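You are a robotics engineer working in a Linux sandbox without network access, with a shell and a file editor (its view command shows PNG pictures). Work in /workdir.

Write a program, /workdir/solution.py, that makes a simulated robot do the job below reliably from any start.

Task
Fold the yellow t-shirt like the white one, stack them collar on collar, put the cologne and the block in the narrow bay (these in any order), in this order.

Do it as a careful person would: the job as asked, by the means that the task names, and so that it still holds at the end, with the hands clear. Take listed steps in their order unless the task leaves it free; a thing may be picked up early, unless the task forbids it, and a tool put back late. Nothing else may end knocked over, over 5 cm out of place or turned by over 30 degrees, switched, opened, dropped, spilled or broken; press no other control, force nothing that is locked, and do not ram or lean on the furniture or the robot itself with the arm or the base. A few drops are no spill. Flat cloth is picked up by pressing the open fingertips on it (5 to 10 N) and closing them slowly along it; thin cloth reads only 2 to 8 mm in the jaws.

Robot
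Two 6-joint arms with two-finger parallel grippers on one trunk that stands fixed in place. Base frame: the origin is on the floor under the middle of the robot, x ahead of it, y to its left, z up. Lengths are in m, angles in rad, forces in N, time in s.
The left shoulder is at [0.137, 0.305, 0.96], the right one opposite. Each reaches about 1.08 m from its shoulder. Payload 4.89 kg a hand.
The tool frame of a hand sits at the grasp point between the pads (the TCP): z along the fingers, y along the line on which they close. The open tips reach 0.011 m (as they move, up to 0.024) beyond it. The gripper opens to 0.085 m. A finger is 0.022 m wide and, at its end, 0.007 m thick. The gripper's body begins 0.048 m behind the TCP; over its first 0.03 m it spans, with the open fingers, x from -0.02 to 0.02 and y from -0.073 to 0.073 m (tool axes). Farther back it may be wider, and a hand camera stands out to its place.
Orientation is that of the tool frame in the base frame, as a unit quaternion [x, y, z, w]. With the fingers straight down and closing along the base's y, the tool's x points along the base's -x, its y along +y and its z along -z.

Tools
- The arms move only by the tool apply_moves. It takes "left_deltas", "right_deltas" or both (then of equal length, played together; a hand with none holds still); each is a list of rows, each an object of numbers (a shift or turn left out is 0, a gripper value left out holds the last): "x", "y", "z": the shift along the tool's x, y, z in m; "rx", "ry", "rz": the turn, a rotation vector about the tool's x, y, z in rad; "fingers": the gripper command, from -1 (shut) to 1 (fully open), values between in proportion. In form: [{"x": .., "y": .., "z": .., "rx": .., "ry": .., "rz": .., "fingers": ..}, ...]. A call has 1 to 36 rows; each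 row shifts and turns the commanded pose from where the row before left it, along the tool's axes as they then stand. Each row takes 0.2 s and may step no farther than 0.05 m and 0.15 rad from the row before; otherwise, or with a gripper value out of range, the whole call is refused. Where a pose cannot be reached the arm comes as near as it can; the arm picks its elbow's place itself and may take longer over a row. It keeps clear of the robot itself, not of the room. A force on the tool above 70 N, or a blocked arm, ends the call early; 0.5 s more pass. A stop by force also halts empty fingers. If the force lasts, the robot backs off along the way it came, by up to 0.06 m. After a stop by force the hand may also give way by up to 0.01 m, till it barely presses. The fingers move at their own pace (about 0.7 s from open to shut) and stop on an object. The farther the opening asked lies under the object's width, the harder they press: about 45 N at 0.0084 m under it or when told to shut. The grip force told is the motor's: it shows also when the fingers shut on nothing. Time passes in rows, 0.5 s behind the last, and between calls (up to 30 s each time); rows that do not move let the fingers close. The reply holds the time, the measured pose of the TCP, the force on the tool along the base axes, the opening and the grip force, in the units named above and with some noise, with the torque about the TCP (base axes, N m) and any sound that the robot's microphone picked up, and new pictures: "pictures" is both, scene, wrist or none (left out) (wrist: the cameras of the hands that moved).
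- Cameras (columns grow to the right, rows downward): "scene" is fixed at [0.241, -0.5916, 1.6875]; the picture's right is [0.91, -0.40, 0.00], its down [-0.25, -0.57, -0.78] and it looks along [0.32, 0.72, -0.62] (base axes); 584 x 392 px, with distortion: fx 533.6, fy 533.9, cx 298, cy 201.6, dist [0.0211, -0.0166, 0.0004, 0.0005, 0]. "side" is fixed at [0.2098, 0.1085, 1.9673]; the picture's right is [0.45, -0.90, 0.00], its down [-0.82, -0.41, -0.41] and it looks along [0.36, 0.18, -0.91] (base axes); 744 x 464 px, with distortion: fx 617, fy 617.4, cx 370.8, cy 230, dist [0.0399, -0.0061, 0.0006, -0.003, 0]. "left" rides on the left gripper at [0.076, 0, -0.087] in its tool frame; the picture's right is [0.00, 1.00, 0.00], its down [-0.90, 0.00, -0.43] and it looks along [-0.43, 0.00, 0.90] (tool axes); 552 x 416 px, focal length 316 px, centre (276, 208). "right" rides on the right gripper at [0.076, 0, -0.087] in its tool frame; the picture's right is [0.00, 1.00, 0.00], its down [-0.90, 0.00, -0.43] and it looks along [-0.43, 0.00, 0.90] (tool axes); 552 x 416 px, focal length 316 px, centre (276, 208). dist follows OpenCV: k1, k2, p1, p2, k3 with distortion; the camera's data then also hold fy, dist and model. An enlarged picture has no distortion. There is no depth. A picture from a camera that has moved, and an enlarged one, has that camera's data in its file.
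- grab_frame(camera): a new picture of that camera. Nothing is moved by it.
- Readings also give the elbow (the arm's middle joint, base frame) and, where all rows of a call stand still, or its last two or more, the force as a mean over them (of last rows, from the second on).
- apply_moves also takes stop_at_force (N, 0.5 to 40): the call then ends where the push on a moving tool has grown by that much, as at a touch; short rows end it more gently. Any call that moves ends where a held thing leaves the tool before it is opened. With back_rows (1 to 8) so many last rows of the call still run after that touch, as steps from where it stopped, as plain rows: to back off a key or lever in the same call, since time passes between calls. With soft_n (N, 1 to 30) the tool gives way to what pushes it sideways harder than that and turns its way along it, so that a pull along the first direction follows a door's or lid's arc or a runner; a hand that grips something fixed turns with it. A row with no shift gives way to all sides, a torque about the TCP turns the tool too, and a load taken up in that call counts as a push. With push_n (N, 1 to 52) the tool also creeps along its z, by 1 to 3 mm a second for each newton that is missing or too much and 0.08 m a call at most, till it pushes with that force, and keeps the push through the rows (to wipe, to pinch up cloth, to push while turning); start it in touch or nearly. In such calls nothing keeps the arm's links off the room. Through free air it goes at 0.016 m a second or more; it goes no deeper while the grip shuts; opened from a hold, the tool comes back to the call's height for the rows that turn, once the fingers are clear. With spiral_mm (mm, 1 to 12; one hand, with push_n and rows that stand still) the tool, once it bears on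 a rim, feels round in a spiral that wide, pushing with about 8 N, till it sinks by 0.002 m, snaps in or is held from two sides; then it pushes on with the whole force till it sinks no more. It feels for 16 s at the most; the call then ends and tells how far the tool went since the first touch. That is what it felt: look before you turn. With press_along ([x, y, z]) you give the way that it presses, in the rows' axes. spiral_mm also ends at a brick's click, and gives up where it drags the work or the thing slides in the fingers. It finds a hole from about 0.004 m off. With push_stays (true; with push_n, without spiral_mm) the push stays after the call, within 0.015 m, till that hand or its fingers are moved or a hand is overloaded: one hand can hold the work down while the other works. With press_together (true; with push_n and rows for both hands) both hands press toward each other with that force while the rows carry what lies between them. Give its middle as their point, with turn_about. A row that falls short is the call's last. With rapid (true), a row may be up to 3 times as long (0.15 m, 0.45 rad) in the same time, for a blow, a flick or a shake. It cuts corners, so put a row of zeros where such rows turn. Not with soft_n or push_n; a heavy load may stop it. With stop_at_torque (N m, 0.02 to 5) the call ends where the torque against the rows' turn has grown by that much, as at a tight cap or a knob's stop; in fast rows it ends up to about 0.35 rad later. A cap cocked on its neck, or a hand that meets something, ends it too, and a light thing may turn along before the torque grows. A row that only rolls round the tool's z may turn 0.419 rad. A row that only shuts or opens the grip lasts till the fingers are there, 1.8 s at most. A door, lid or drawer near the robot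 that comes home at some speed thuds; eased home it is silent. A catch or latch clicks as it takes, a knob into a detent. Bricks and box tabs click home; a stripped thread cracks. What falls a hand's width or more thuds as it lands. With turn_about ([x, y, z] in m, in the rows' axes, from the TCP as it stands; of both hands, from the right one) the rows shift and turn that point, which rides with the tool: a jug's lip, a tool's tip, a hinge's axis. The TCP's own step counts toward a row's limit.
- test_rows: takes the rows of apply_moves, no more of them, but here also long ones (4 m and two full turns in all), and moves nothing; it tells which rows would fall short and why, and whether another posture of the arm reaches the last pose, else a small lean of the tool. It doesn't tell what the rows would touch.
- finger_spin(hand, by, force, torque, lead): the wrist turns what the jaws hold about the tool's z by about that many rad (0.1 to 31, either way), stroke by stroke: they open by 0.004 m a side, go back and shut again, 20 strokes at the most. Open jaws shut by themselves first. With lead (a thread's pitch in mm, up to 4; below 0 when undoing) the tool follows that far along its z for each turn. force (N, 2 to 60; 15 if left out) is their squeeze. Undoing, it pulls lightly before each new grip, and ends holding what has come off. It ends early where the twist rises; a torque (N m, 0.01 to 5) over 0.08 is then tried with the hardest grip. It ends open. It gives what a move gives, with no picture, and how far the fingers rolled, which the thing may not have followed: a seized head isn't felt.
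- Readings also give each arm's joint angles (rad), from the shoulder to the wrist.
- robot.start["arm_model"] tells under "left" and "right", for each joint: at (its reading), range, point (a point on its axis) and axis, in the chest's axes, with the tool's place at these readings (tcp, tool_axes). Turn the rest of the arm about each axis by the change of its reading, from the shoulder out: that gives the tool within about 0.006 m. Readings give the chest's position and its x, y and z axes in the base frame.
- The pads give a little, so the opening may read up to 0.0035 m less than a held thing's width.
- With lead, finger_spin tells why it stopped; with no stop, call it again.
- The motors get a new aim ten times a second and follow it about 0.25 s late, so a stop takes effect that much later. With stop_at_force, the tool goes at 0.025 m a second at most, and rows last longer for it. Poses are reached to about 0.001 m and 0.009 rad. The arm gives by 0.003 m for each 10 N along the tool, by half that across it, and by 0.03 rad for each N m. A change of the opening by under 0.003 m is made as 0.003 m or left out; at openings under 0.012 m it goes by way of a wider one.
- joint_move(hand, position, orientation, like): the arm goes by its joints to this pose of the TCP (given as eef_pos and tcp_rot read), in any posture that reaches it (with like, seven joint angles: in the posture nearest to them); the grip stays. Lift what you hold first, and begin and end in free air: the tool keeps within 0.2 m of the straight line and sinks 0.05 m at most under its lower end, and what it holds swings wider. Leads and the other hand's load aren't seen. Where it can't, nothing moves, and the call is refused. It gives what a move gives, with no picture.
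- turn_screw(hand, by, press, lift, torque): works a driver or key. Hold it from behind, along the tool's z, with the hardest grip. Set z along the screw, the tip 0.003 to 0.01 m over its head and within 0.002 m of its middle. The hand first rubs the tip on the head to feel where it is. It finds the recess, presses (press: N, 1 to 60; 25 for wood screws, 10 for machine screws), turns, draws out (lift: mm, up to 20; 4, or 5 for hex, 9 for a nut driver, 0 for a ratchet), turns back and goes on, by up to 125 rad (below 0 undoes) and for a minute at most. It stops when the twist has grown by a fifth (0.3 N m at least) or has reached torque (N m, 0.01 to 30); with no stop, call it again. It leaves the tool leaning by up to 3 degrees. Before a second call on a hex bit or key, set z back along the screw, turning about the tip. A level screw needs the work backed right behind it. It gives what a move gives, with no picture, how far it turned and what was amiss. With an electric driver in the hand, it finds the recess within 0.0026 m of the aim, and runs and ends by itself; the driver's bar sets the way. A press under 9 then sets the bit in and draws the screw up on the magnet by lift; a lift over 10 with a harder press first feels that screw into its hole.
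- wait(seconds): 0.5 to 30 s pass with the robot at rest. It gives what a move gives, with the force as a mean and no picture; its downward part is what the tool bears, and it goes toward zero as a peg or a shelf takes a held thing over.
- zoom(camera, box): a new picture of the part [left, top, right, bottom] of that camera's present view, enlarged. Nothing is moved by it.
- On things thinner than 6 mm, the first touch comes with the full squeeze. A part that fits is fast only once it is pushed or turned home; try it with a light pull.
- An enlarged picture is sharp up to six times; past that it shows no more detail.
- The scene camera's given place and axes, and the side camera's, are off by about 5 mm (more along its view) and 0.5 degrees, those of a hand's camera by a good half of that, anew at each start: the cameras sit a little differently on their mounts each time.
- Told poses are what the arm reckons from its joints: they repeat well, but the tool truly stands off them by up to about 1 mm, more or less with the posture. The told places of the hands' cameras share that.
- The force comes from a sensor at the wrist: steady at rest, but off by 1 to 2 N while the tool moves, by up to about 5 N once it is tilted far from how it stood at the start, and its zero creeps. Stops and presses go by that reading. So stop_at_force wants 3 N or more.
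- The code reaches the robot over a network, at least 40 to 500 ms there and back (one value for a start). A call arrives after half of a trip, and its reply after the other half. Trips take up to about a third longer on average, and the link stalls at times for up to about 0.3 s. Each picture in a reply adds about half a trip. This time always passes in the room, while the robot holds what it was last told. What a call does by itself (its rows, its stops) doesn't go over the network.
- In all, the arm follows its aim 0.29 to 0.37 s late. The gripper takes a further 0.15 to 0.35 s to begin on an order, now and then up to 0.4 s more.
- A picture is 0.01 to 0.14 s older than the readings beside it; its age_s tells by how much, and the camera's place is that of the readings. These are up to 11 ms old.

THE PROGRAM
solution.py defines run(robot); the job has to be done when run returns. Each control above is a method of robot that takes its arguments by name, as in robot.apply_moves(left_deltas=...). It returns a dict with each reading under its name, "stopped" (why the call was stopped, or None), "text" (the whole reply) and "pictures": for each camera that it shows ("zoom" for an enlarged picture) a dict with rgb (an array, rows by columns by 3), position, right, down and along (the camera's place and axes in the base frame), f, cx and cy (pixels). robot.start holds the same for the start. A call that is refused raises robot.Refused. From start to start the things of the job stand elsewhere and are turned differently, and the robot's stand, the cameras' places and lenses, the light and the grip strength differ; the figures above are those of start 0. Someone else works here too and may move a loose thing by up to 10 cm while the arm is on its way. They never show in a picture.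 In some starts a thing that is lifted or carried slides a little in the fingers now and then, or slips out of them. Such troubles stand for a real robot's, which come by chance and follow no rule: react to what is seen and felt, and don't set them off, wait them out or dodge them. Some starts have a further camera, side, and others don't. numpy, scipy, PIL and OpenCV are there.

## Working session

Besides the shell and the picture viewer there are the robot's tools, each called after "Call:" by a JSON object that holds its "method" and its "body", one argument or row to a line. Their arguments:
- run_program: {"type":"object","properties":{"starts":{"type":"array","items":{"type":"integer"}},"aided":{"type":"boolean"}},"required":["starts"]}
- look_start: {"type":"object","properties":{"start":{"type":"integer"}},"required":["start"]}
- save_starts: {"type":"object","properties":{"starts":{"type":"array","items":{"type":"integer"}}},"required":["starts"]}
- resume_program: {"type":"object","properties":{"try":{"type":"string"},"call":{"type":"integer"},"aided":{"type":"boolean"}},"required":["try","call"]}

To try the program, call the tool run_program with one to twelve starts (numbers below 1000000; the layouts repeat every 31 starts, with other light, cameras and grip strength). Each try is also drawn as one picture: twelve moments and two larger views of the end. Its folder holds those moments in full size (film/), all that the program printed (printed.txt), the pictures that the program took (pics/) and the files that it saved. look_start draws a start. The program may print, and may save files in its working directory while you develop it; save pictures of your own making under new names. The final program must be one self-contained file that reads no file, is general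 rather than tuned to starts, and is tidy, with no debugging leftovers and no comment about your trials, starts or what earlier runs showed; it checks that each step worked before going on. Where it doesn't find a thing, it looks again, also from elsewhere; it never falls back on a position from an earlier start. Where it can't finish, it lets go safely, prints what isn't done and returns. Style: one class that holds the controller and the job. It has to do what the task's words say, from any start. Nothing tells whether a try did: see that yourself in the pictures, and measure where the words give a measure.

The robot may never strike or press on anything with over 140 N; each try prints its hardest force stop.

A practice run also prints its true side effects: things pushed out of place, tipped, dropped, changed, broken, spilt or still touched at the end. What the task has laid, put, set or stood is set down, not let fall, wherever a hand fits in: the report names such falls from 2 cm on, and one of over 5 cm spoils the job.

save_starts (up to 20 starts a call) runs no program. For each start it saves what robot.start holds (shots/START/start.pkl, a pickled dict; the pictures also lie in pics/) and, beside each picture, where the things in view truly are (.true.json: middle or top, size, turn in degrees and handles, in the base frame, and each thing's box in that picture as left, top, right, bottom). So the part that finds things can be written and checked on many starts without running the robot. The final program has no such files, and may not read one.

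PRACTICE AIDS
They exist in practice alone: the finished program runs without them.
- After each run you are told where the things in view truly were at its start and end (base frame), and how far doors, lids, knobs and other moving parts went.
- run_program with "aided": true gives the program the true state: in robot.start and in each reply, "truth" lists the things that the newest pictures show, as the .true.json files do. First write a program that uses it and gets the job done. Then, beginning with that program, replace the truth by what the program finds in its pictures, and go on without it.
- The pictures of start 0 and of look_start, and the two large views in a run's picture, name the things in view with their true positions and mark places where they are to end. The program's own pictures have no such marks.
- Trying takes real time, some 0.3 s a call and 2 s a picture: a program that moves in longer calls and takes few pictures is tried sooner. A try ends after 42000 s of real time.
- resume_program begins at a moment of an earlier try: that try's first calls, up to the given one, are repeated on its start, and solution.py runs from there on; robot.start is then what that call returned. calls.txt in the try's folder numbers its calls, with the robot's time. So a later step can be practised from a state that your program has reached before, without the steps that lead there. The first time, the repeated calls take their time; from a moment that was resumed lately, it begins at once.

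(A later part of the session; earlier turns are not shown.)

```bash
cd /workdir && cat src/d_cloth.py
```

```text
    # ---------------------------------------------------------------- seeing the shirt

    def see_shirt(self):
        """A map of the yellow shirt from above, pieced together from as many views as it takes."""
        hand, z = self.nearer_hand(self.shirt_at), self.z + LEVELS[self.shape]
        picture = first = self.look(self.shirt_at, 0.52, hand)
        if self.blob(picture, 'yellow') is None:
            self.shirt_at = self.unproject(*self.search('yellow', [self.snap('scene')]), z)
            picture, hand = self.look(self.shirt_at, 0.52), self.nearer_hand(self.shirt_at)
        grid = self.grid(self.shirt_at, 0.9, MAP_STEP)
        rgb, valid = self.rectify(picture, grid, z)
        for _ in range(4):
            mask = self.shirt_mask(rgb, valid)
            if not mask.any():
                raise Failed('the yellow t-shirt is out of sight')
            more, seen = self.rectify(self.enlarged(hand, picture, at_height(grid[mask][::20], z)), grid, z)
            rgb[seen] = more[seen]
            cut = morph(mask, cv2.MORPH_DILATE, 4) & ~valid
            if cut.sum() < 40:
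                break
            picture = self.look(grid[largest(cut)].mean(0), 0.52, hand)
            more, seen = self.rectify(picture, grid, z)
            rgb[seen & ~valid] = more[seen & ~valid]
            valid |= seen
        view = self.describe(grid, rgb, self.shirt_mask(rgb, valid))
        if (self.table_margin(grid[view['mask']]) > 0).mean() < 0.2:
            raise Failed('the yellow t-shirt is no longer on the table')
        self.shirt_at, self.shirt_outline = grid[view['mask']].mean(0), view['outline'][::4]
        return dict(view, picture=first)

    def describe(self, grid, rgb, mask):
        """The map with the shirt's outline (anticlockwise, a point every 2 mm), stitched edges, creases and print."""
        rim = max(cv2.findContours(mask.astype(np.uint8), cv2.RETR_EXTERNAL, cv2.CHAIN_APPROX_NONE)[0], key=len)
        rim = ndimage.gaussian_filter1d(self.place_of(grid, rim[:, 0]), 2, axis=0, mode='wrap')
        if (left_of(rim) * np.roll(rim, -1, 0)).sum() < 0:
            rim = rim[::-1]
        run = np.concatenate([[0], np.cumsum(length(np.diff(rim, axis=0)))])
        outline = np.stack([np.interp(np.arange(0, run[-1], 0.002), run, rim[:, k]) for k in (0, 1)], -1)
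        inward = left_of(unit(np.roll(outline, -5, 0) - np.roll(outline, 5, 0)))
        light = np.log(np.maximum(rgb[..., :2].sum(-1), 0) + 8)
        depths = np.arange(0.002, 0.0215, 0.001)
        places = (outline[:, None, None] + depths[:, None, None] * inward[:, None, None]
                  + np.linspace(-0.006, 0.006, 7)[:, None] * left_of(inward)[:, None, None])
        profile = self.sample(grid, light, places).mean(-1)
        groove = np.minimum(profile[:, :-6], profile[:, 6:]) - profile[:, 3:-3]
        groove = ndimage.maximum_filter1d(groove, 3, axis=1)
        groove = ndimage.median_filter(groove, (11, 1), mode='wrap')
        red = cv2.GaussianBlur(np.log(np.maximum(rgb[..., 0], 0) + 8), (0, 0), 1.3)
        shade = cv2.morphologyEx(red, cv2.MORPH_BLACKHAT, disc(9)) * morph(mask, cv2.MORPH_ERODE, 5)
        beyond = (ndimage.distance_transform_edt(~mask) - ndimage.distance_transform_edt(mask)) * MAP_STEP
        printed = self.coloured(rgb, 'orange') & morph(mask, cv2.MORPH_ERODE, 4)
        sun = largest(morph(printed, cv2.MORPH_OPEN, 8))
        whole = sun.any() and ndimage.distance_transform_edt(sun).max() > 18
        return dict(grid=grid, rgb=rgb, mask=mask, outline=outline, inward=inward, groove=groove, shade=shade, beyond=beyond,
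                    face_up=printed.sum() > 120, print=grid[sun].mean(0) if whole else None)

    def sample(self, grid, image, places):
        cells = self.cell_of(grid, places)
        return ndimage.map_coordinates(image, [cells[..., 1], cells[..., 0]], order=1, mode='nearest')

    def shirt_mask(self, rgb, valid):
        yellow = morph(self.coloured(rgb, 'yellow') & valid, cv2.MORPH_OPEN, 2)
        yellow |= self.coloured(rgb, 'orange') & valid & morph(yellow, cv2.MORPH_CLOSE, 25)
        return ndimage.binary_fill_holes(largest(morph(yellow, cv2.MORPH_CLOSE, 1)))

    def enlarged(self, hand, picture, points):
        """An enlarged picture of the part of a hand's view that holds some points."""
        pixels, size = self.project(picture, points), np.array(picture['rgb'].shape[1::-1])
        box = np.concatenate([np.clip(pixels.min(0) - 12, 0, size - 40), np.clip(pixels.max(0) + 12, 40, size)])
        return self.prepare(self.robot.zoom(camera=hand, box=[int(v) for v in box])['pictures']['zoom'], hand)

    @staticmethod
    def corners(view):
        """The outline's corners; those of hem and cuffs have most merit, being square, smooth and stitched along a straight edge."""
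        outline, steps = view['outline'], np.arange(1, 41)
        back, ahead = (unit(np.roll(outline, shift, 0) - outline) for shift in (12, -12))
        turn = wrap(angle_of(ahead) - angle_of(-back))
        creases, found = view['grid'][view['shade'] > 0.2], []
        for i in np.flatnonzero((turn == ndimage.maximum_filter1d(turn, 21, mode='wrap')) & (turn > 0.65)):
            sides = []
            for sign, edge in ((-1, back[i]), (1, ahead[i])):
                index = (i + sign * steps) % len(outline)
                points, groove = outline[index] - outline[index[4]], np.median(view['groove'][index[4:20]], 0)
                straight = np.cumprod(abs(points[4:] @ left_of(unit(points[17]))) < 0.004 + 0.00012 * steps[4:]).mean()
                row = 1 + groove[1:11].argmax()
                others = np.where(abs(np.arange(len(groove)) - row) > 3, groove, 0).max()
                goes_on = np.median(view['groove'][index[20:], row - 1:row + 2], 0).max()
                sides.append((np.clip(groove[row] / 0.06, 0, 1) * (0.35 + 0.65 * straight) + 5 * np.clip(goes_on, 0, 0.05) * straight
                              - 8 * np.clip(others - 0.02, 0, 0.04), sign, edge))
            stitching, _, edge = max(sides)
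            rough = min((length(creases - outline[i]) < 0.04).sum() / 150, 0.7)
            found.append(dict(point=outline[i], place=outline[i] + 0.022 * unit(back[i] + ahead[i]), edge=edge,
                              merit=stitching - 0.5 * abs(turn[i] - 1.65) - 0.7 * rough))
        return found

    def rated_corners(self, view, failures):
        """The corners and how promising they are; after failures others than those held before are tried."""
        corners = self.corners(view)
        return corners, [corner['merit'] + 1.5 * length(corner['point'] - self.shirt_at) + 0.1 * failures * np.sin(2.4 * self.moves * (i + 1))
                         - 0.4 * bool(failures) * any(length(corner['place'] - place) < 0.05 for place in self.let_go_at)
                         for i, corner in enumerate(corners)]

    @staticmethod
    def pattern(shape):
        """Points round one of the shirt's shapes, with inward normals, edge names and sides."""
        rows, (half, names) = [], SHAPES[shape]
        for side in (1, -1):
            for name, a, b in zip(names, half * [1, side], half[1:] * [1, side]):
                count = int(round(length(b - a) / 0.008))
                rows += [(a + (b - a) * (i + 0.5) / count, -side * left_of(unit(b - a)), name, side) for i in range(count)]
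        return [np.array(column) for column in zip(*rows)]

    def fit_pattern(self, view, shape='flat'):
        """Lay a shape over the part of the shirt that matches it best, and tell which edges lie in place."""
        points, normals, names, sides = self.pattern(shape)
        stitched = np.isin(names, ('hem', 'cuff', 'collar'))
        weights = np.where(stitched, 1.6, 1.0)
        outline, inward, marked = view['outline'], view['inward'], view['groove'].max(1) > STITCH
        low = outline.min(0) - 0.6
        guesses = []
        for angle in np.radians(np.arange(0, 360, 5)):
            axes = np.array([heading(angle), left_of(heading(angle))])
            i, k = np.nonzero((normals @ axes @ inward[::4].T > 0.975) & (stitched[:, None] == marked[::4]))
            cells = ((outline[::4][k] - (points[i] - [0.25, 0]) @ axes - low) / 0.012).astype(int)
            votes = np.zeros((180, 180))
            np.add.at(votes, tuple(cells.T), weights[i])
            votes = ndimage.uniform_filter(votes, 2)
            if view['print'] is not None:
                cell = np.round((view['print'] - (PRINT - [0.25, 0]) @ axes - low) / 0.012).astype(int)
                votes[cell[0] - 2:cell[0] + 3, cell[1] - 2:cell[1] + 3] *= 1.5
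            peak = np.unravel_index(votes.argmax(), votes.shape)
            guesses.append((votes[peak], angle, low + np.array(peak) * 0.012 - 0.25 * axes[0]))
        tree = spatial.cKDTree(np.hstack([outline, 0.02 * inward]))
        inner = view['grid'][::10, ::10][view['mask'][::10, ::10]]
        hull = np.concatenate([points[sides == 1], points[sides == -1][::-1]]).astype(np.float32)
        fits = []
        for _, angle, origin in sorted(guesses, key=lambda guess: -guess[0])[:14]:
            for reach in (0.025, 0.02, 0.016, 0.014, 0.014, 0.014):
                axes = np.array([heading(angle), left_of(heading(angle))])
                placed, facing = origin + points @ axes, normals @ axes
                miss, nearest = tree.query(np.hstack([placed, 0.02 * facing]))
                agree = np.where(marked[nearest] == stitched, 1.0, 0.35)
                pull = weights * agree * np.maximum(1 - (miss / reach) ** 2, 0)
                slopes = np.column_stack([facing, (left_of(placed - placed.mean(0)) * facing).sum(1)])
                gaps = ((outline[nearest] - placed) * facing).sum(1)
                if view['print'] is not None:
                    sun = origin + PRINT @ axes
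                    slopes = np.vstack([slopes, np.column_stack([np.eye(2), left_of(sun - placed.mean(0))])])
                    gaps = np.append(gaps, view['print'] - sun)
                    pull = np.append(pull, [12 * max(1 - (length(gaps[-2:]) / 0.04) ** 2, 0)] * 2)
                weighted = slopes.T * pull * np.where(np.arange(len(pull)) < len(points), 1, 5)
                step = np.linalg.solve(weighted @ slopes + np.diag([0.3, 0.3, 0.005]), weighted @ gaps)
                origin, angle = origin + step[:2] + step[2] * left_of(origin - placed.mean(0)), angle + step[2]
            stray = sum(cv2.pointPolygonTest(hull, tuple(map(float, p)), True) < -0.015 for p in (inner - origin) @ axes.T)
            in_place = {(name, side): np.mean(((miss < 0.018) & (marked[nearest] | ~stitched))[(names == name) & (sides == side)])
                        for name, side in set(zip(names, sides))}
            fits.append(dict(score=(pull.sum() - 0.12 * stray) / weights.sum(), shape=shape, origin=origin, axes=axes, in_place=in_place))
        return max(fits, key=lambda fit: fit['score'])

    @staticmethod
    def in_shirt(fit, points):
        """Coordinates from the hem to the collar and across."""
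        return (points - fit['origin']) @ fit['axes'].T

    def shortfall(self, view, fit, *edges):
        """How far the cloth stops short of some edges of a fitted shape."""
        points, _, names, _ = self.pattern(fit['shape'])
        return np.percentile(self.sample(view['grid'], view['beyond'], fit['origin'] + points[np.isin(names, edges)] @ fit['axes']), 92)

    def creased(self, view, fit, along, across, depth=0.15):
        """Area in square centimetres of the shadows of creases within a part of the shirt."""
        places = self.in_shirt(fit, view['grid'][view['shade'] > depth])
        return ((places[:, 0] > along[0]) & (places[:, 0] < along[1]) & (abs(places[:, 1]) < across)).sum() * MAP_STEP ** 2 * 1e4

    # ---------------------------------------------------------------- handling cloth

    def pinch_pose(self, hand, place, across=None, opening=2 * PLEAT, strictness=1.0, turn=0.0, beside=None, level=0.0):
        """(cost, pose) for pinching cloth, if possible with the jaws closing along 'across'."""
        yaws = (0.0 if across is None else angle_of(across)) + np.radians(np.arange(0, 360, 7.5))
        poses = self.upright_poses(hand, place, self.z + level + 0.002, yaws, np.arange(-0.6, 0.76, 0.05), opening).reshape(-1, 7)
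        room, rolled = self.clearance(poses), poses[:, 3] - self.neutral(hand, place)
        cost = 0.6 * length(poses[:, 4:6]) + 0.1 * abs(rolled)
        cost += 30 * np.maximum(0.015 - room, 0)
        if across is not None:
            cost += strictness * 2 * np.arcsin(np.minimum(abs(heading(poses[:, 3]) @ unit(across)), 1)) ** 2
        good = self.feasible(hand, poses, 0.005) & (room >= 0.003) & (abs(rolled + turn) < MOST_ROLL)
        good &= bool(level) or self.table_margin(place) > 0.005
        if beside and good.any():
            cost[good] += 40 * np.maximum(0.01 - self.arm_gap({**beside, hand: poses[good]}), 0)
        cost[~good] = np.inf
        return cost.min(), poses[cost.argmin()]

    def contact(self, pose, opening):
        """The pose with this opening, raised or lowered so that its lowest fingertip is at the pose's height."""
        facing = heading(pose[3])
        rise = 0.011 * abs(pose[4:6] @ facing) + (opening / 2 + 0.004) * abs(pose[4:6] @ left_of(facing))
        return self.shifted(pose, [0, 0, 0.9 * rise - 1.6 * opening ** 2], opening=opening)

    def pinch(self, poses, thickness=0.008, press=0.0015):
        """Press the open fingertips on the cloth and close them along it; true if all hands hold cloth."""
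        above = {hand: self.contact(self.shifted(pose, z=self.z + thickness + 0.002), pose[6]) for hand, pose in poses.items()}
        if not self.travel(above, max(0.1, thickness + 0.05)):
            return False
        for hand in poses:
            self.touch_down(hand, thickness + 0.01)
        down = {hand: self.now(hand) for hand in poses}
        for _ in range(3):
            parts = [part for part in (0.65, 0.3, 0.0) if not part or part * 0.036 < min(map(self.width, poses))]
            if not self.move({hand: [self.shifted(down[hand], [0, 0, 1.6 * (1 - part ** 2) * pose[6] ** 2 - press], opening=pose[6] * part)
                                     for part in parts] for hand, pose in poses.items()}, rest=2):
                break
        return all(self.holds_cloth(hand) for hand in poses)

    def holds_cloth(self, hand):
        return 0.0008 < self.width(hand) < 0.018

    def release(self, hands, opening=0.04):
        """Open the jaws where they stand, which spreads the pinched pleat again, and lift the hands."""
        paths = {}
        for hand in hands:
            pose = self.now(hand)
            pose[2] -= self.contact(pose, 0.0)[2] - pose[2]
            paths[hand] = [self.contact(pose, opening * part) for part in (0.5, 1.0)]
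            paths[hand] += [paths[hand][-1]] + [self.shifted(paths[hand][-1], [0, 0, rise]) for rise in (0.015, 0.09)]
        if paths:
            self.move(paths)

    def trailing(self, poses, way, most=0.5):
< truncated lines 230-258 >
...high}, speed=0.15)
        if len(high) == 1:
            self.release(set(shut) - set(high))
            self.go_home([other_than(high[0])])
            self.trail_down(high[0])
        else:
            self.release(shut)

    def trail_down(self, hand):
        """Lift the shirt with one hand and lay it down drawn out, so that both hands reach its ends."""
        plan, start = self.plan_lay(CORNER_HOLD), self.now(hand)
        line, base = np.linspace(plan[other_than(hand)][1], plan[hand][1], 8), self.arms[hand]['base'][:2]

        def drawn_in(place, reach):
            return base + (place - base) * min(1.0, reach / self.distance(hand, place))

        first, last = drawn_in(line[np.maximum(self.distance(hand, line), 0.98).argmin()], 0.95), line[-1]
        way = [(start[:2], max(start[2] - self.z, 0.25)), (drawn_in(start[:2], 0.9), LONGEST + 0.03), (first, LONGEST + 0.03),
               (first, LONGEST - 0.1), (last, 0.08), (last, 0.03)]
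        rolled = start[3] - self.neutral(hand, start)
        self.shirt_at, self.shape, self.let_go_at = (first + last) / 2, 'flat', [last]
        poses = [self.within_reach(hand, self.pose(hand, at_height(place, self.z + height), self.neutral(hand, place) + rolled, opening=0.0))
                 for place, height in way]
        if self.move({hand: poses}, speed=0.2) and self.holds_cloth(hand):
            self.move({hand: poses[-2:]}, speed=0.2)
        self.release([hand])

    def draw_out(self, view):
        """Take the shirt by one of its corners, also out of the tray, and lay it down drawn out."""
        places = view['grid'][::6, ::6][view['beyond'][::6, ::6] < -0.013]
        in_tray = self.outside(self.tray, places) < 0.035
        worth = np.max([merit - 15 * length(places - corner['place']) for corner, merit in zip(*self.rated_corners(view, 1))]
                       + [-3 + 0 * in_tray], 0)
        worth -= 10 * np.maximum(np.min([self.distance(hand, places) for hand in HANDS], 0) - 0.95, 0)
        worth -= 9 * (~in_tray & (self.table_margin(places) < 0.015))
        best = (worth - 2 * (in_tray & (self.outside(self.pile, places) > -0.008))).argmax()
        hand, pose = self.best_pinch(places[best], None, level=in_tray[best] * (TRAY_HEIGHT + 0.006))
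        self.note('drawing the shirt out by one corner')
        self.let_go_at, self.pulls = [places[best]], 0
        if self.pinch({hand: pose}, STACK_HEIGHT + 0.015 if in_tray[best] else 0.03):
            self.trail_down(hand)
        else:
            self.release([hand])

    def best_pinch(self, place, across, also=(), **options):
        """(hand, pose) of the easier pinch at a place, among the hands that reach the further places as well."""
        plans = []
        for hand in HANDS:
            cost, pose = self.pinch_pose(hand, place, across, **options)
            cost += sum(10 * max(self.distance(hand, other) - 1.0, 0) for other in also) + self.distance(hand, place)
            plans.append((cost, hand, pose))
        cost, hand, pose = min(plans, key=lambda plan: plan[0])
        if not np.isfinite(cost):
            raise Failed('a part of the shirt is out of reach')
        return hand, pose

    def drag(self, place, goal, thickness=0.016, height=0.025):
        """Pull the cloth at a place across the table to the goal."""
        hand, pose = self.best_pinch(place, left_of(goal - place), [goal], strictness=0.3)
        if self.pinch({hand: pose}, thickness):
            shut = self.shifted(self.now(hand), opening=0.0)
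            end = self.within_reach(hand, self.pose(hand, at_height(goal, self.z + 0.004), pose[3], opening=0.0))
            self.move({hand: [self.shifted(shut, z=self.z + height), self.shifted(end, z=self.z + height),
                              self.contact(end, 0.0)]}, speed=0.18)
            self.shirt_at = self.shirt_at + goal - place
        self.release([hand])

    def crowded(self, outline):
        """By how much an outline of the shirt is too near to the table's edges, the tray and each loose thing."""
        rooms = [self.table_margin(outline) + 0.02, self.outside(self.tray, outline) - 0.02]
        rooms += [length(outline - thing['place']) - 0.06 for thing in self.things.values()]
        return np.maximum(-np.min(rooms, -1), 0)

    def bring_within_reach(self, view, places, reach=0.99):
        """Pull the whole shirt by its leading edge until each hand can reach its place of it; false if there is no room."""
        shifts, outline = self.grid((0.0, 0.0), 0.9, 0.015).reshape(-1, 2), view['outline']
        lack = self.crowded(outline[::8] + shifts[:, None])
        beyond = np.array([np.maximum(self.distance(hand, place + shifts) - reach, 0.03 - self.table_margin(place + shifts))
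                           for hand, place in places.items()]).clip(0)
        allowed = (lack.T <= np.maximum(self.crowded(outline), 0.015)).all(1) & (beyond.max(0) < 0.045)
        shift = shifts[np.where(allowed, length(shifts) + 4 * lack.sum(0) + 5 * beyond.sum(0), np.inf).argmin()]
        way, grips = unit(shift), outline + 0.022 * view['inward']
        goals, offsets = grips + shift + 0.015 * way, outline - self.shirt_at
        usable = np.min([np.maximum(self.distance(hand, grips), self.distance(hand, goals)) for hand in HANDS], 0) < 1.03
        usable &= np.minimum(self.table_margin(grips), self.table_margin(goals)) > 0.015
        if not allowed.any() or not usable.any() or length(shift) < 0.015 or self.pulls >= 2:
            return False
        best = np.where(usable, offsets @ way - abs(offsets @ left_of(way)), -np.inf).argmax()
        self.note('pulling the shirt within reach of both hands')
        self.pulls += 1
        self.drag(grips[best], goals[best], 0.03)
        return True

    def pair_reach(self, one, other):
        """How far the arms must reach to take one of two places each without crossing."""
        return np.min([np.maximum(self.distance('left', a), self.distance('right', b))
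                       + np.maximum(0.2 - unit(a - b) @ self.baseline, 0) * length(a - b) for a, b in ((one, other), (other, one))], 0)

    def likely_gap(self, places):
        """Room between the arms with the fingertips at these places and the hands leaning as they usually do."""
        poses = {}
        for hand, sign in zip(HANDS, (1, -1)):
            height, bearing = places[hand][..., 2:] - self.z, self.bearing(hand, places[hand])[..., None]
            lean = np.clip(0.3 + 3 * (self.distance(hand, places[hand])[..., None] - 0.8), 0, 0.7 + 2 * height)
            inward = sign * unit(places['right'][..., :2] - places['left'][..., :2])
            poses[hand] = np.concatenate([places[hand], angle_of(inward)[..., None],
                                          lean * heading(bearing[..., 0]) + np.minimum(height, 0.15) * inward, 0 * bearing], -1)
        return self.arm_gap(poses)

    def plan_lay(self, hold, side=None, span=None):
        """Where two hands best lay down a hanging shirt; side tells to which side of their line it comes to lie."""
        span, travel = span or hold['span'], hold['hang']
        half = np.array(hold['half'])
        shape = np.concatenate([half, half[::-1] * [1, -1]])
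        rim = [np.linspace(a, b, 4)[:-1] for a, b in zip(shape, np.roll(shape, -1, 0))]
        shape = np.concatenate(rim + [(shape + shape.mean(0)) / 2, [shape.mean(0)]])
        trunk = np.clip(shape, [-1, -0.15], [1, 0.15])
        ends = self.grid(self.table['corner'] + self.table['size'] / 2 @ self.table['axes'], 1.4, 0.015).reshape(-1, 2)
        ends = ends[(self.table_margin(ends) > 0) & (self.outside(self.tray, ends) > 0.02)
                    & (np.maximum(*(self.distance(hand, ends) for hand in HANDS)) < 1.25)]
        plans, stands = [], self.stacking_stands() if hold is HALF_HOLD else None
        for angle in np.radians(np.arange(0, 360, 5)):
            axes = np.array([heading(angle), left_of(heading(angle))])
            for sign in (side,) if side else (1, -1):
                across = {'left': sign * axes[1], 'right': -sign * axes[1]}
                if across['left'] @ self.baseline < 0.1:
                    continue
                last = {hand: ends + across[hand] * span / 2 for hand in HANDS}
                first = {hand: last[hand] - travel * axes[0] for hand in HANDS}
                slack = np.min([np.minimum(1.05 - self.distance(hand, last[hand]), 1.085 - self.distance(hand, first[hand]))
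                                for hand in HANDS], 0)
                keep = np.flatnonzero(slack > -0.12)
                if not len(keep):
                    continue
                cover = ends[keep, None] + shape @ axes
                limits = [slack[keep], self.table_margin(cover).min(1) + 0.03, self.outside(self.tray, cover).min(1),
                          self.table_margin(ends[keep, None] + trunk @ axes).min(1) - 0.005,
                          1.04 - np.minimum(*(self.distance(hand, cover) for hand in HANDS)).max(1)]
                limits += [self.table['size'][1] - 0.07 - self.on_table(points[hand][keep])[:, 1]
                           for points in (first, last) for hand in HANDS]
                pairs = [[ends[keep] + place @ axes for place in pair] for pair in np.array(hold['next'])]
                if hold is HALF_HOLD:
                    limits += self.stacking_limits(pairs, cover, -axes[0], stands)
                else:
                    limits.append(hold['reach'] - np.min([self.pair_reach(*pair) for pair in pairs], 0))
                limits += [length(cover - thing['place']).min(1) - 0.045 for thing in self.things.values()]
                worst = np.min(limits, 0)
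                best = np.argsort(-worst)[:12]
                stations = {hand: np.linspace(at_height(first[hand][keep[best]], self.z + travel),
                                              at_height(last[hand][keep[best]], self.z), 4) for hand in HANDS}
                worst = np.minimum(worst[best], self.likely_gap(stations).min(0) - 0.02)
                i, k = best[worst.argmax()], keep[best[worst.argmax()]]
                plans.append(dict(slack=worst.max(), side=sign, along=axes[0], cover=cover[i],
                                  **{hand: (first[hand][k], last[hand][k]) for hand in HANDS}))
        if not plans:
            raise Failed('there is no room to spread the shirt')
        plan = max(plans, key=lambda plan: plan['slack'])
        for _ in range(10):
            back = {hand: plan[hand][0] - 0.01 * plan['along'] for hand in HANDS}
            if all(0.42 < self.distance(hand, back[hand]) < 1.08 and self.outside(self.tray, back[hand]) > 0.05
                   and self.on_table(back[hand])[1] < self.table['size'][1] - 0.07 for hand in HANDS):
                plan.update({hand: (back[hand], plan[hand][1]) for hand in HANDS})
        return plan

    def line_of(self, left, right):
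        """Direction from the right hand's place to the left one's, counted on from that of the shoulders."""
        return angle_of(self.baseline) + wrap(angle_of(left[:2] - right[:2]) - angle_of(self.baseline))

    def take_hold(self, poses, thickness=0.008, press=0.0015):
        """Pinch the cloth with both hands and raise it a little; the middle, direction and width of the hold."""
        if not self.pinch(poses, thickness, press):
            raise Slipped
        left, right = (poses[hand][:2] for hand in HANDS)
        self.twist = {hand: poses[hand][3] - self.line_of(left, right) for hand in HANDS}
        return (left + right) / 2, self.line_of(left, right), length(left - right)

    def between(self, middle, line, width, height):
        """Both hands' poses for a hold of this width; they turn with the line between them."""
        poses = {}
        for hand, sign in zip(HANDS, (1, -1)):
            pose = self.pose(hand, at_height(middle + sign * width / 2 * heading(line), self.z + height), 0.0, opening=0.0)
            neutral = self.neutral(hand, pose)
            pose[3] = neutral + np.clip(self.twist[hand] + line - neutral, -MOST_ROLL, MOST_ROLL)
            pose[4:6] = -sign * min(height, 0.15) * heading(line)
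            poses[hand] = self.within_reach(hand, pose)
        return poses

    def raised(self, rise):
        return {hand: self.shifted(self.now(hand), [0, 0, rise]) for hand in HANDS}

    def play(self, *stages, **options):
        """Carry the cloth through stages, each with a pose for both hands."""
        stop = self.move({hand: [stage[hand] for stage in stages] for hand in HANDS}, **options)
        if stop and ('left the tool' in stop or 'stop_at_force' not in options) or not all(map(self.holds_cloth, HANDS)):
            raise Slipped

    def pull_taut(self, stages, middle, line, width, longest, height):
        """Go through stages to a hold, and widen that until the cloth is taut; the width at which it is just so."""
        taut, loose = (self.between(middle, line, span, height) for span in (longest, width))
        for hand in HANDS:
            loose[hand][3:6] = taut[hand][3:6]
        self.play(*stages, loose)
        self.play({hand: self.shifted(self.now(hand), taut[hand][:3] - loose[hand][:3]) for hand in HANDS}, stop_at_force=3.0)
        return length(self.now('left')[:2] - self.now('right')[:2]) - 0.012

    def spread(self, poses, hold, side=None, thickness=0.008):
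        """Lift the shirt with both hands, pull it taut between them and lay it down flat."""
        plan = self.plan_lay(hold, side)
        start, line, span = self.take_hold(poses, thickness)
        self.shape = 'flat'
        over, top = np.mean([plan[hand] for hand in HANDS], (0, 1)), hold['hang'] + 0.02
        direction, span = self.line_of(plan['left'][0], plan['right'][0]), min(span - 0.015, hold['span'])
        lifting = [self.raised(0.03), self.between(0.6 * start + 0.4 * over, 0.75 * line + 0.25 * direction, span, 0.55 * top)]
        span = self.pull_taut(lifting, over, direction, span, hold['longest'], top)
        self.note('the shirt hangs %.2f m wide' % span)
        if abs(span - hold['span']) > 0.025:
            plan = self.plan_lay(hold, plan['side'], span)
            direction = self.line_of(plan['left'][0], plan['right'][0])
        first, last = np.mean([plan[hand] for hand in HANDS], 0)
        way = length(last - first)
        stages = [self.between(last - left * plan['along'], direction, span, height)
                  for left, height in [(way, top), (0.78 * way, 0.8 * top), *hold['finish']]]
        self.shirt_at, self.let_go_at = plan['cover'][-1], [plan[hand][1] for hand in HANDS]
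        if hold is HALF_HOLD:
            self.play(*stages, self.trailing(self.between(last, direction, span, 0.01), plan['along']))
            self.slip_off(HANDS, plan['along'])
            self.shape = 'halved'
        else:
            self.play(*stages, {hand: self.contact(pose, 0.0) for hand, pose in self.between(last, direction, span, 0.003).items()})
            self.release(HANDS)
```

```bash
cd /workdir && cat src/f_fold.py src/ca_tray.py
```

```text
    # ---------------------------------------------------------------- folding

    def fold_in_half(self, view, fit):
        """Lift the shirt at both ends of its middle line and lay it down with the lower half underneath; false if out of reach."""
        inside = self.in_shirt(fit, view['outline'])
        across = inside[abs(inside[:, 0] - HALFWAY) < 0.006, 1]
        places = [(HALFWAY, min(across.max(), 0.155) - 0.016), (HALFWAY, max(across.min(), -0.155) + 0.016)]
        return self.hang_by(view, fit['origin'] + places @ fit['axes'], [fit['axes'][0]] * 2, HALF_HOLD, -fit['axes'][0], strictness=1.0)

    def halved_flaw(self, view, fit):
        """The worst fault of the halved shirt, as a multiple of what may be left when it is stacked."""
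        if view['print'] is None or fit['score'] < 0.3:
            return np.inf
        along, across = self.in_shirt(fit, view['outline']).T
        fold = along[(along < 0.3) & (abs(across) < 0.11)]
        return self.worst(length=abs(np.ptp(along[abs(across) < 0.11]) - self.pile['size'][0]) / 0.025, fold=np.ptp(fold) / 0.025,
                          top=self.shortfall(view, fit, 'collar', 'shoulder') / 0.03,
                          chest=self.creased(view, fit, (0.25, 0.355), 0.085) / 4.0)

    @staticmethod
    def lay_points(pile, order, across):
        """Places over a pile for the left and the right hand; with order 1 the left one holds the collar end."""
        return [pile['centre'] + (grip + 0.009 - pile['size'][0] / 2) * pile['along'] + across * left_of(pile['along'])
                for grip in SIDE_GRIPS[::order]]

    def stacking_slack(self, pile, order):
        """How much reach the arms have to spare when they lay the shirt on a pile (or on each of many)."""
        limits = [0.1 * (order * pile['along'] @ self.baseline + 0.3)]
        stations = [[at_height(point, self.z + 0.07) for point in self.lay_points(pile, order, across)] for across in (-CREASE, CREASE)]
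        for points in stations:
            for hand, point in zip(HANDS, points):
                limits += [1.02 - self.distance(hand, point), self.distance(hand, point) - 0.33,
                           self.table['size'][1] - 0.08 - self.on_table(point[..., :2])[..., 1]]
        slack = np.atleast_1d(np.min(limits, 0))
        near = slack > -0.02
        for points in stations if near.any() else ():
            gap = self.likely_gap({hand: point.reshape(-1, 3)[near] for hand, point in zip(HANDS, points)})
            slack[near] = np.minimum(slack[near], gap + 0.01)
        return slack

    def stacking_places(self, order, clear=True):
        """(costs, centres, turns) of the tray's moves after which both hands reach all of the white shirt, least first."""
        centres, turns = self.tray_places(clear)
        slack = self.stacking_slack(self.with_tray(self.pile, centres, turns), order)
        costs = length(centres - self.tray['centre']) + 0.15 * abs(turns) + 6 * np.maximum(0.02 - slack, 0)
        costs[1:] += 0.1
        best = [i for i in np.argsort(costs) if slack[i] > -0.02]
        return costs[best], centres[best], turns[best]

    def stacking_stands(self):
        """For each order of the hands, the place that the tray takes by its least move, with that move's cost and turn."""
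        stands = {}
        for order in (1, -1):
            costs, centres, turns = self.stacking_places(order, False)
            if len(costs):
                stands[order] = dict(self.with_tray(self.tray, centres[0], turns[0]), cost=costs[0], turn=turns[0])
        return stands

    def stacking_limits(self, pairs, cover, collar, stands):
        """How well the hands reach a side of the halved shirt, and how much room that leaves for the tray."""
        limits = [np.full(len(cover), -0.1)]
        for order, tray in stands.items():
            reach = np.min([np.maximum(*(self.distance(hand, place) for hand, place in zip(HANDS, pair[::order]))) for pair in pairs], 0)
            limits.append(np.minimum(np.minimum(HALF_HOLD['reach'] - reach, self.outside(tray, cover).min(1) - 0.01),
                                     0.1 * (order * collar @ self.baseline + 0.1)) - 0.04 * tray['cost'])
        return [np.max(limits, 0)]

    def plan_stack(self, fit):
        """Which side to lift, with which hand at the collar end, and where the tray has to stand for it."""
        plans = []
        for order in (1, -1):
            costs, centres, turns = self.stacking_places(order)
            for cost, centre, turn in zip(costs[:1500], centres, turns):
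                slide = (centre, turn) if turn or length(centre - self.tray['centre']) else None
                if slide and not self.tray_grip(*slide):
                    continue
                ends = self.lay_points(self.with_tray(self.pile, centre, turn), order, 0.0)
                for side in (1, -1):
                    places = fit['origin'] + [(HALFWAY + grip, side * CREASE) for grip in SIDE_GRIPS[::order]] @ fit['axes']
                    twists = [self.line_of(*ends) - self.line_of(*places) + self.bearing(hand, place) - self.bearing(hand, end)
                              for hand, place, end in zip(HANDS, places, ends)]
                    effort, poses = self.pinch_pair(places, [fit['axes'][1]] * 2, 1.0, twists, SIDE_OPENINGS[::order])
                    plans.append(dict(cost=3 * cost + effort + 10 * (poses is None), order=order, side=side, slide=slide,
                                      places=dict(zip(HANDS, places)), poses=poses))
                break
        return min(plans, key=lambda plan: plan['cost'], default=None)

    def stack(self, view, fit):
        """Take the next step toward stacking the halved shirt: clear the way, place shirt and tray, or lay it on."""
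        self.find_tray(self.tray['centre'])
        plan = self.plan_stack(fit)
        with self.without_things():
            free = self.plan_stack(fit)
        self.preparations += 1
        if free is None or self.preparations > 6:
            self.shake_out(view)
        elif plan is None or plan['cost'] > free['cost'] + 3:
            stand = free['slide'] or (self.tray['centre'], 0.0)
            self.park_things([(self.swept_by_tray(*stand), 0.07), (self.shirt_outline[::4], 0.0)])
        elif plan['poses'] is None:
            if not self.bring_within_reach(view, plan['places'], 0.96):
                self.shake_out(view)
        elif plan['slide']:
            self.tray_drawn = True
            self.slide_tray(self.with_tray(self.tray, *plan['slide']), plan['slide'][1])
        else:
            self.fold_onto_pile(plan)

    def fold_onto_pile(self, plan):
        """Hang the halved shirt by one side's fold line and lay it on the white one, out and back, so that both
        sides end underneath."""
        self.note('folding the sides under and laying the shirt on the white one')
        middle, line, span = self.take_hold(plan['poses'], 0.014, 0.003)
        collar = HANDS[::plan['order']][0]
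        for extra in (0.004, 0.008):
            if self.width(collar) < ALL_LAYERS:
                self.note('pinching again, since the lower half seems to have been missed')
                wider = self.shifted(plan['poses'][collar], opening=SIDE_OPENINGS[0] + extra)
                self.release([collar], SIDE_OPENINGS[0])
                self.pinch({collar: wider}, 0.014, 0.004)
        way = plan['side'] * left_of(self.pile['along'])

        def over_pile(across, height):
            ends = self.lay_points(self.pile, plan['order'], plan['side'] * across)
            return self.between(sum(ends) / 2, self.line_of(*ends), span, PILE_HEIGHT + height)

        top = PILE_HEIGHT + SIDE_LAY[0][1] + 0.02
        self.play(self.raised(0.03), self.between(middle, line, span, top), speed=0.15)
        self.play(*self.swing(middle, line, span, self.lay_points(self.pile, plan['order'], plan['side'] * SIDE_LAY[0][0]), top), speed=0.15)
        self.shirt_at, self.shape = self.pile['centre'], 'folded'
        self.play(*(over_pile(*step) for step in SIDE_LAY[:-1]), self.trailing(over_pile(*SIDE_LAY[-1]), way), speed=0.1)
        self.slip_off(HANDS, way, 0.02)
        self.pat_down(way)

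    def pat_down(self, way):
        """Settle the folds with light touches, beginning at the side that was laid last."""
        for along, across in PATS:
            place = self.pile['centre'] + along * self.pile['along'] + across * way
            with contextlib.suppress(Failed):
                hand, pose = self.best_pinch(place, self.pile['along'], opening=0.025, level=TRAY_HEIGHT + 0.006)
                if self.travel({hand: self.shifted(pose, z=self.z + 0.095)}, 0.11):
                    self.touch_down(hand, 0.07, 4.0)
                    self.move({hand: [self.shifted(self.now(hand), z=self.z + 0.11)]})

    def swing(self, middle, line, span, goals, height):
        """Stages that take a hold across to the two hands' goals."""
        return [self.between(middle + part * (sum(goals) / 2 - middle), line + part * (self.line_of(*goals) - line), span, height)
                for part in np.linspace(0, 1, 7)[1:]]

    def stack_flaw(self, view):
        """The worst fault of the shirt on the pile, as a multiple of what a neat stack may have."""
        if view['print'] is None:
            return np.inf
        places, half = self.within(self.pile, view['outline']), self.pile['size'] / 2
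        low, high = places.min(0), places.max(0)
        middle, sun = (low + high) / 2, self.within(self.pile, view['print'])
        jutting = []
        for k, sign in itertools.product((0, 1), (1, -1)):
            out = sign * (places[:, k] - middle[k])
            rim = out[(out > 0) & (abs(places[:, 1 - k] - middle[1 - k]) < 0.75 * half[1 - k])]
            jutting.append(out.max() - np.percentile(rim, 60) - 0.012 * (k == 0 and sign == 1))
        fit = dict(origin=view['print'] - PRINT[0] * self.pile['along'], axes=np.array([self.pile['along'], left_of(self.pile['along'])]))
        return self.worst(edges=abs(np.array([high - half, low + half])).max() / 0.022, size=abs(high - low - 2 * half).max() / 0.022,
                          jutting=max(jutting) / 0.014, middle=abs(sun[1] - middle[1]) / 0.022,
                          collar=abs(high[0] - sun[0] - PATTERN[:, 0].max() + PRINT[0]) / 0.022,
                          chest=self.creased(view, fit, (0.235, 0.355), 0.07) / 1.5)

    # ---------------------------------------------------------------- sliding the tray

    def with_tray(self, box, centre, turn):
        """Where a box that rides on the tray lies once the tray has this centre and is turned by this much."""
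        along, offset = heading(angle_of(self.tray['along']) + turn), self.within(self.tray, box['centre'])
        return dict(box, centre=centre + offset[..., :1] * along + offset[..., 1:] * left_of(along),
                    along=heading(angle_of(box['along']) + turn))

    @staticmethod
    def corners_of(box):
        along = box['along'][..., None, :]
        signs = np.array([[1, 1], [1, -1], [-1, -1], [-1, 1]]) * box['size'] / 2
        return box['centre'][..., None, :] + signs[:, :1] * along + signs[:, 1:] * left_of(along)

    def stands_safely(self, tray):
        """Whether the tray keeps off the wall and juts out only a little over the table's other edges."""
        corners = self.corners_of(tray)
        return ((self.table_margin(corners).min(-1) > -0.06) & (self.table_margin(tray['centre']) > 0.09)
                & (self.on_table(corners)[..., 1].max(-1) < self.table['size'][1] - 0.02))

    def tray_places(self, clear=True):
        """Centres and turns with which the tray can stand on the table, beginning with its present place."""
        grid, obstacles = self.grid(self.tray['centre'], 1.3, 0.02).reshape(-1, 2), self.obstacles()[::2]
        centres, turns = [self.tray['centre']], [0.0]
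        for turn in np.radians(np.arange(-165, 180, 15)):
            tray = self.with_tray(self.tray, grid, turn)
            good = grid[self.stands_safely(tray)]
            if clear:
                good = good[(abs(self.within(dict(tray, centre=good[:, None]), obstacles)) - tray['size'] / 2).max(-1).min(1) > 0.012]
            centres += list(good)
            turns += [turn] * len(good)
        return np.array(centres), np.array(turns)

    def obstacles(self):
        """Points round the things that lie on the table."""
        rings = [thing['place'] + (self.bulk(name, thing)[0] + 0.007) * heading(np.arange(12) * np.pi / 6)
                 for name, thing in self.things.items()]
        shirt = [] if self.outside(self.tray, self.shirt_at) < 0 else [self.shirt_outline]
        return np.concatenate(rings + shirt + [[(9.0, 9.0)]])

    def tray_way(self, centre, turn):
        """The tray at places along its way to a new one."""
        parts = np.linspace(0, 1, 3 + int(length(centre - self.tray['centre']) / 0.04 + abs(turn) / 0.08))
        return self.with_tray(self.tray, self.tray['centre'] + parts[:, None] * (centre - self.tray['centre']), parts * turn)

    def swept_by_tray(self, centre, turn):
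        corners = self.corners_of(self.tray_way(centre, turn))
        return np.linspace(corners, np.roll(corners, 1, -2), 8).reshape(-1, 2)

    def tray_grip(self, centre, turn):
        """(hand, poses) for sliding the tray by a wall of its bay; None if no hand can or something is in the way."""
        way, obstacles = self.tray_way(centre, turn), self.obstacles()
        least = min(self.outside(self.tray, obstacles).min(), 0.015) - 0.003
        if self.table_margin(way['centre']).min() < 0.06 or any(
                self.outside(dict(way, centre=c, along=a), obstacles).min() < least for c, a in zip(way['centre'], way['along'])):
            return None
        if self.on_table(self.corners_of(way))[1:-1, :, 1].max() > self.table['size'][1] - 0.005:
            return None
        end, side = way['size'] / 2 - 0.002
        walls = [(-end, across, np.pi / 2) for across in (0.0, 0.06, -0.06)] + [(0.04 - end, across, 0.0) for across in (side, -side)]
        turned = np.linspace(0, turn, len(way['centre']))
        for tilt in (0.0, 0.3, -0.3, 0.5, -0.5):
            options = []
            for (along, across, angle), hand, flip in itertools.product(walls, HANDS, (0.0, np.pi)):
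                wall = at_height(way['centre'] + along * way['along'] + across * left_of(way['along']), self.z + 0.016)
                yaws = self.pose(hand, wall[0], angle_of(way['along'][0]) + angle + flip)[3] + turned
                poses = np.column_stack([wall, yaws, tilt * heading(yaws), 0 * yaws])
                ends = poses[[0, -1]] + [0, 0, 0.04, 0, 0, 0, 0.036]
                if (self.feasible(hand, np.vstack([poses, ends + 0.04 * np.eye(7)[2]])).all()
                        and self.passes_idle(hand, poses).all() and self.clearance(ends, 'tray').min() > 0.003):
                    cost = abs(self.distance(hand, wall) - 0.6).max() + 0.05 * abs(yaws - self.neutral(hand, wall)).max() + abs(across)
                    options.append((cost, len(options), hand, poses))
            if options:
                return min(options)[2:]
        return None

    def slide_tray(self, goal, turn=None, covered=False):
        """Take the tray by a wall and slide it to where the goal box lies; true if it is seen there afterwards."""
        for attempt in range(4):
            self.find_tray(self.tray['centre'], covered=covered)
            turn = turn or 0.0
            turn += wrap(angle_of(goal['along']) - angle_of(self.tray['along']) - turn)
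            if length(self.tray['centre'] - goal['centre']) < 0.015 and abs(turn) < 0.1:
                return True
            grip = self.tray_grip(goal['centre'], turn)
            if grip is None or attempt == 3:
                break
            self.note('sliding the tray')
            hand, poses = grip
            start = self.shifted(poses[0], opening=0.036)
            if self.travel({hand: self.shifted(start, [0, 0, 0.04])}) and not self.move({hand: [start]}, stop_at_force=9):
                self.move({hand: [poses[0]]}, rest=3)
                self.move({hand: poses[1:]}, speed=0.1)
                self.ride_with_tray(goal['centre'], turn, covered)
                turn = 0.0
            self.let_go(hand, 0.036)
        return False

    def ride_with_tray(self, centre, turn, covered):
        """Reckon the places of the tray and of all that lies in it after a move."""
        if covered:
            self.shirt_outline = self.with_tray(dict(self.tray, centre=self.shirt_outline), centre, turn)['centre']
            self.shirt_at = self.shirt_outline.mean(0)
        self.tray, self.pile, self.bay = (self.with_tray(box, centre, turn) for box in (self.tray, self.pile, self.bay))

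    def return_tray(self, goal, covered):
        """Slide the tray back to an earlier place, first moving aside what stands in its way; true if it is there."""
        if length(self.tray['centre'] - goal['centre']) < 0.01 and self.tray['along'] @ goal['along'] > 0.998:
            return True
        if self.slide_tray(goal, covered=covered):
            return True
        turn = wrap(angle_of(goal['along']) - angle_of(self.tray['along']))
        self.park_things([(self.swept_by_tray(goal['centre'], turn), 0.08)])
        return self.slide_tray(goal, covered=covered)

    def make_room(self):
        """Slide the tray to its end of the table if it stands where both hands need to work."""
        def slack():
            with self.without_things():
                return min(self.plan_lay(hold, side)['slack'] for hold, side in ((SHOULDER_HOLD, 1), (SHOULDER_HOLD, -1), (HALF_HOLD, None)))

        before, tray = slack(), self.tray
        if before >= 0:
            return
        along, deep = self.on_table(tray['centre'])
        inset = tray['size'][1] / 2 - 0.025
        along = inset if along < self.table['size'][0] / 2 else self.table['size'][0] - inset
        centre = self.table['corner'] + np.array([along, max(deep, tray['size'][0] / 2)]) @ self.table['axes']
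        goal = self.with_tray(tray, centre, wrap(2 * (angle_of(self.table['axes'][1]) - angle_of(tray['along']))) / 2)
        self.tray = goal
        after, self.tray = slack(), tray
        if after > before + 0.01 and self.slide_tray(goal):
            self.tray_aside = self.tray
```

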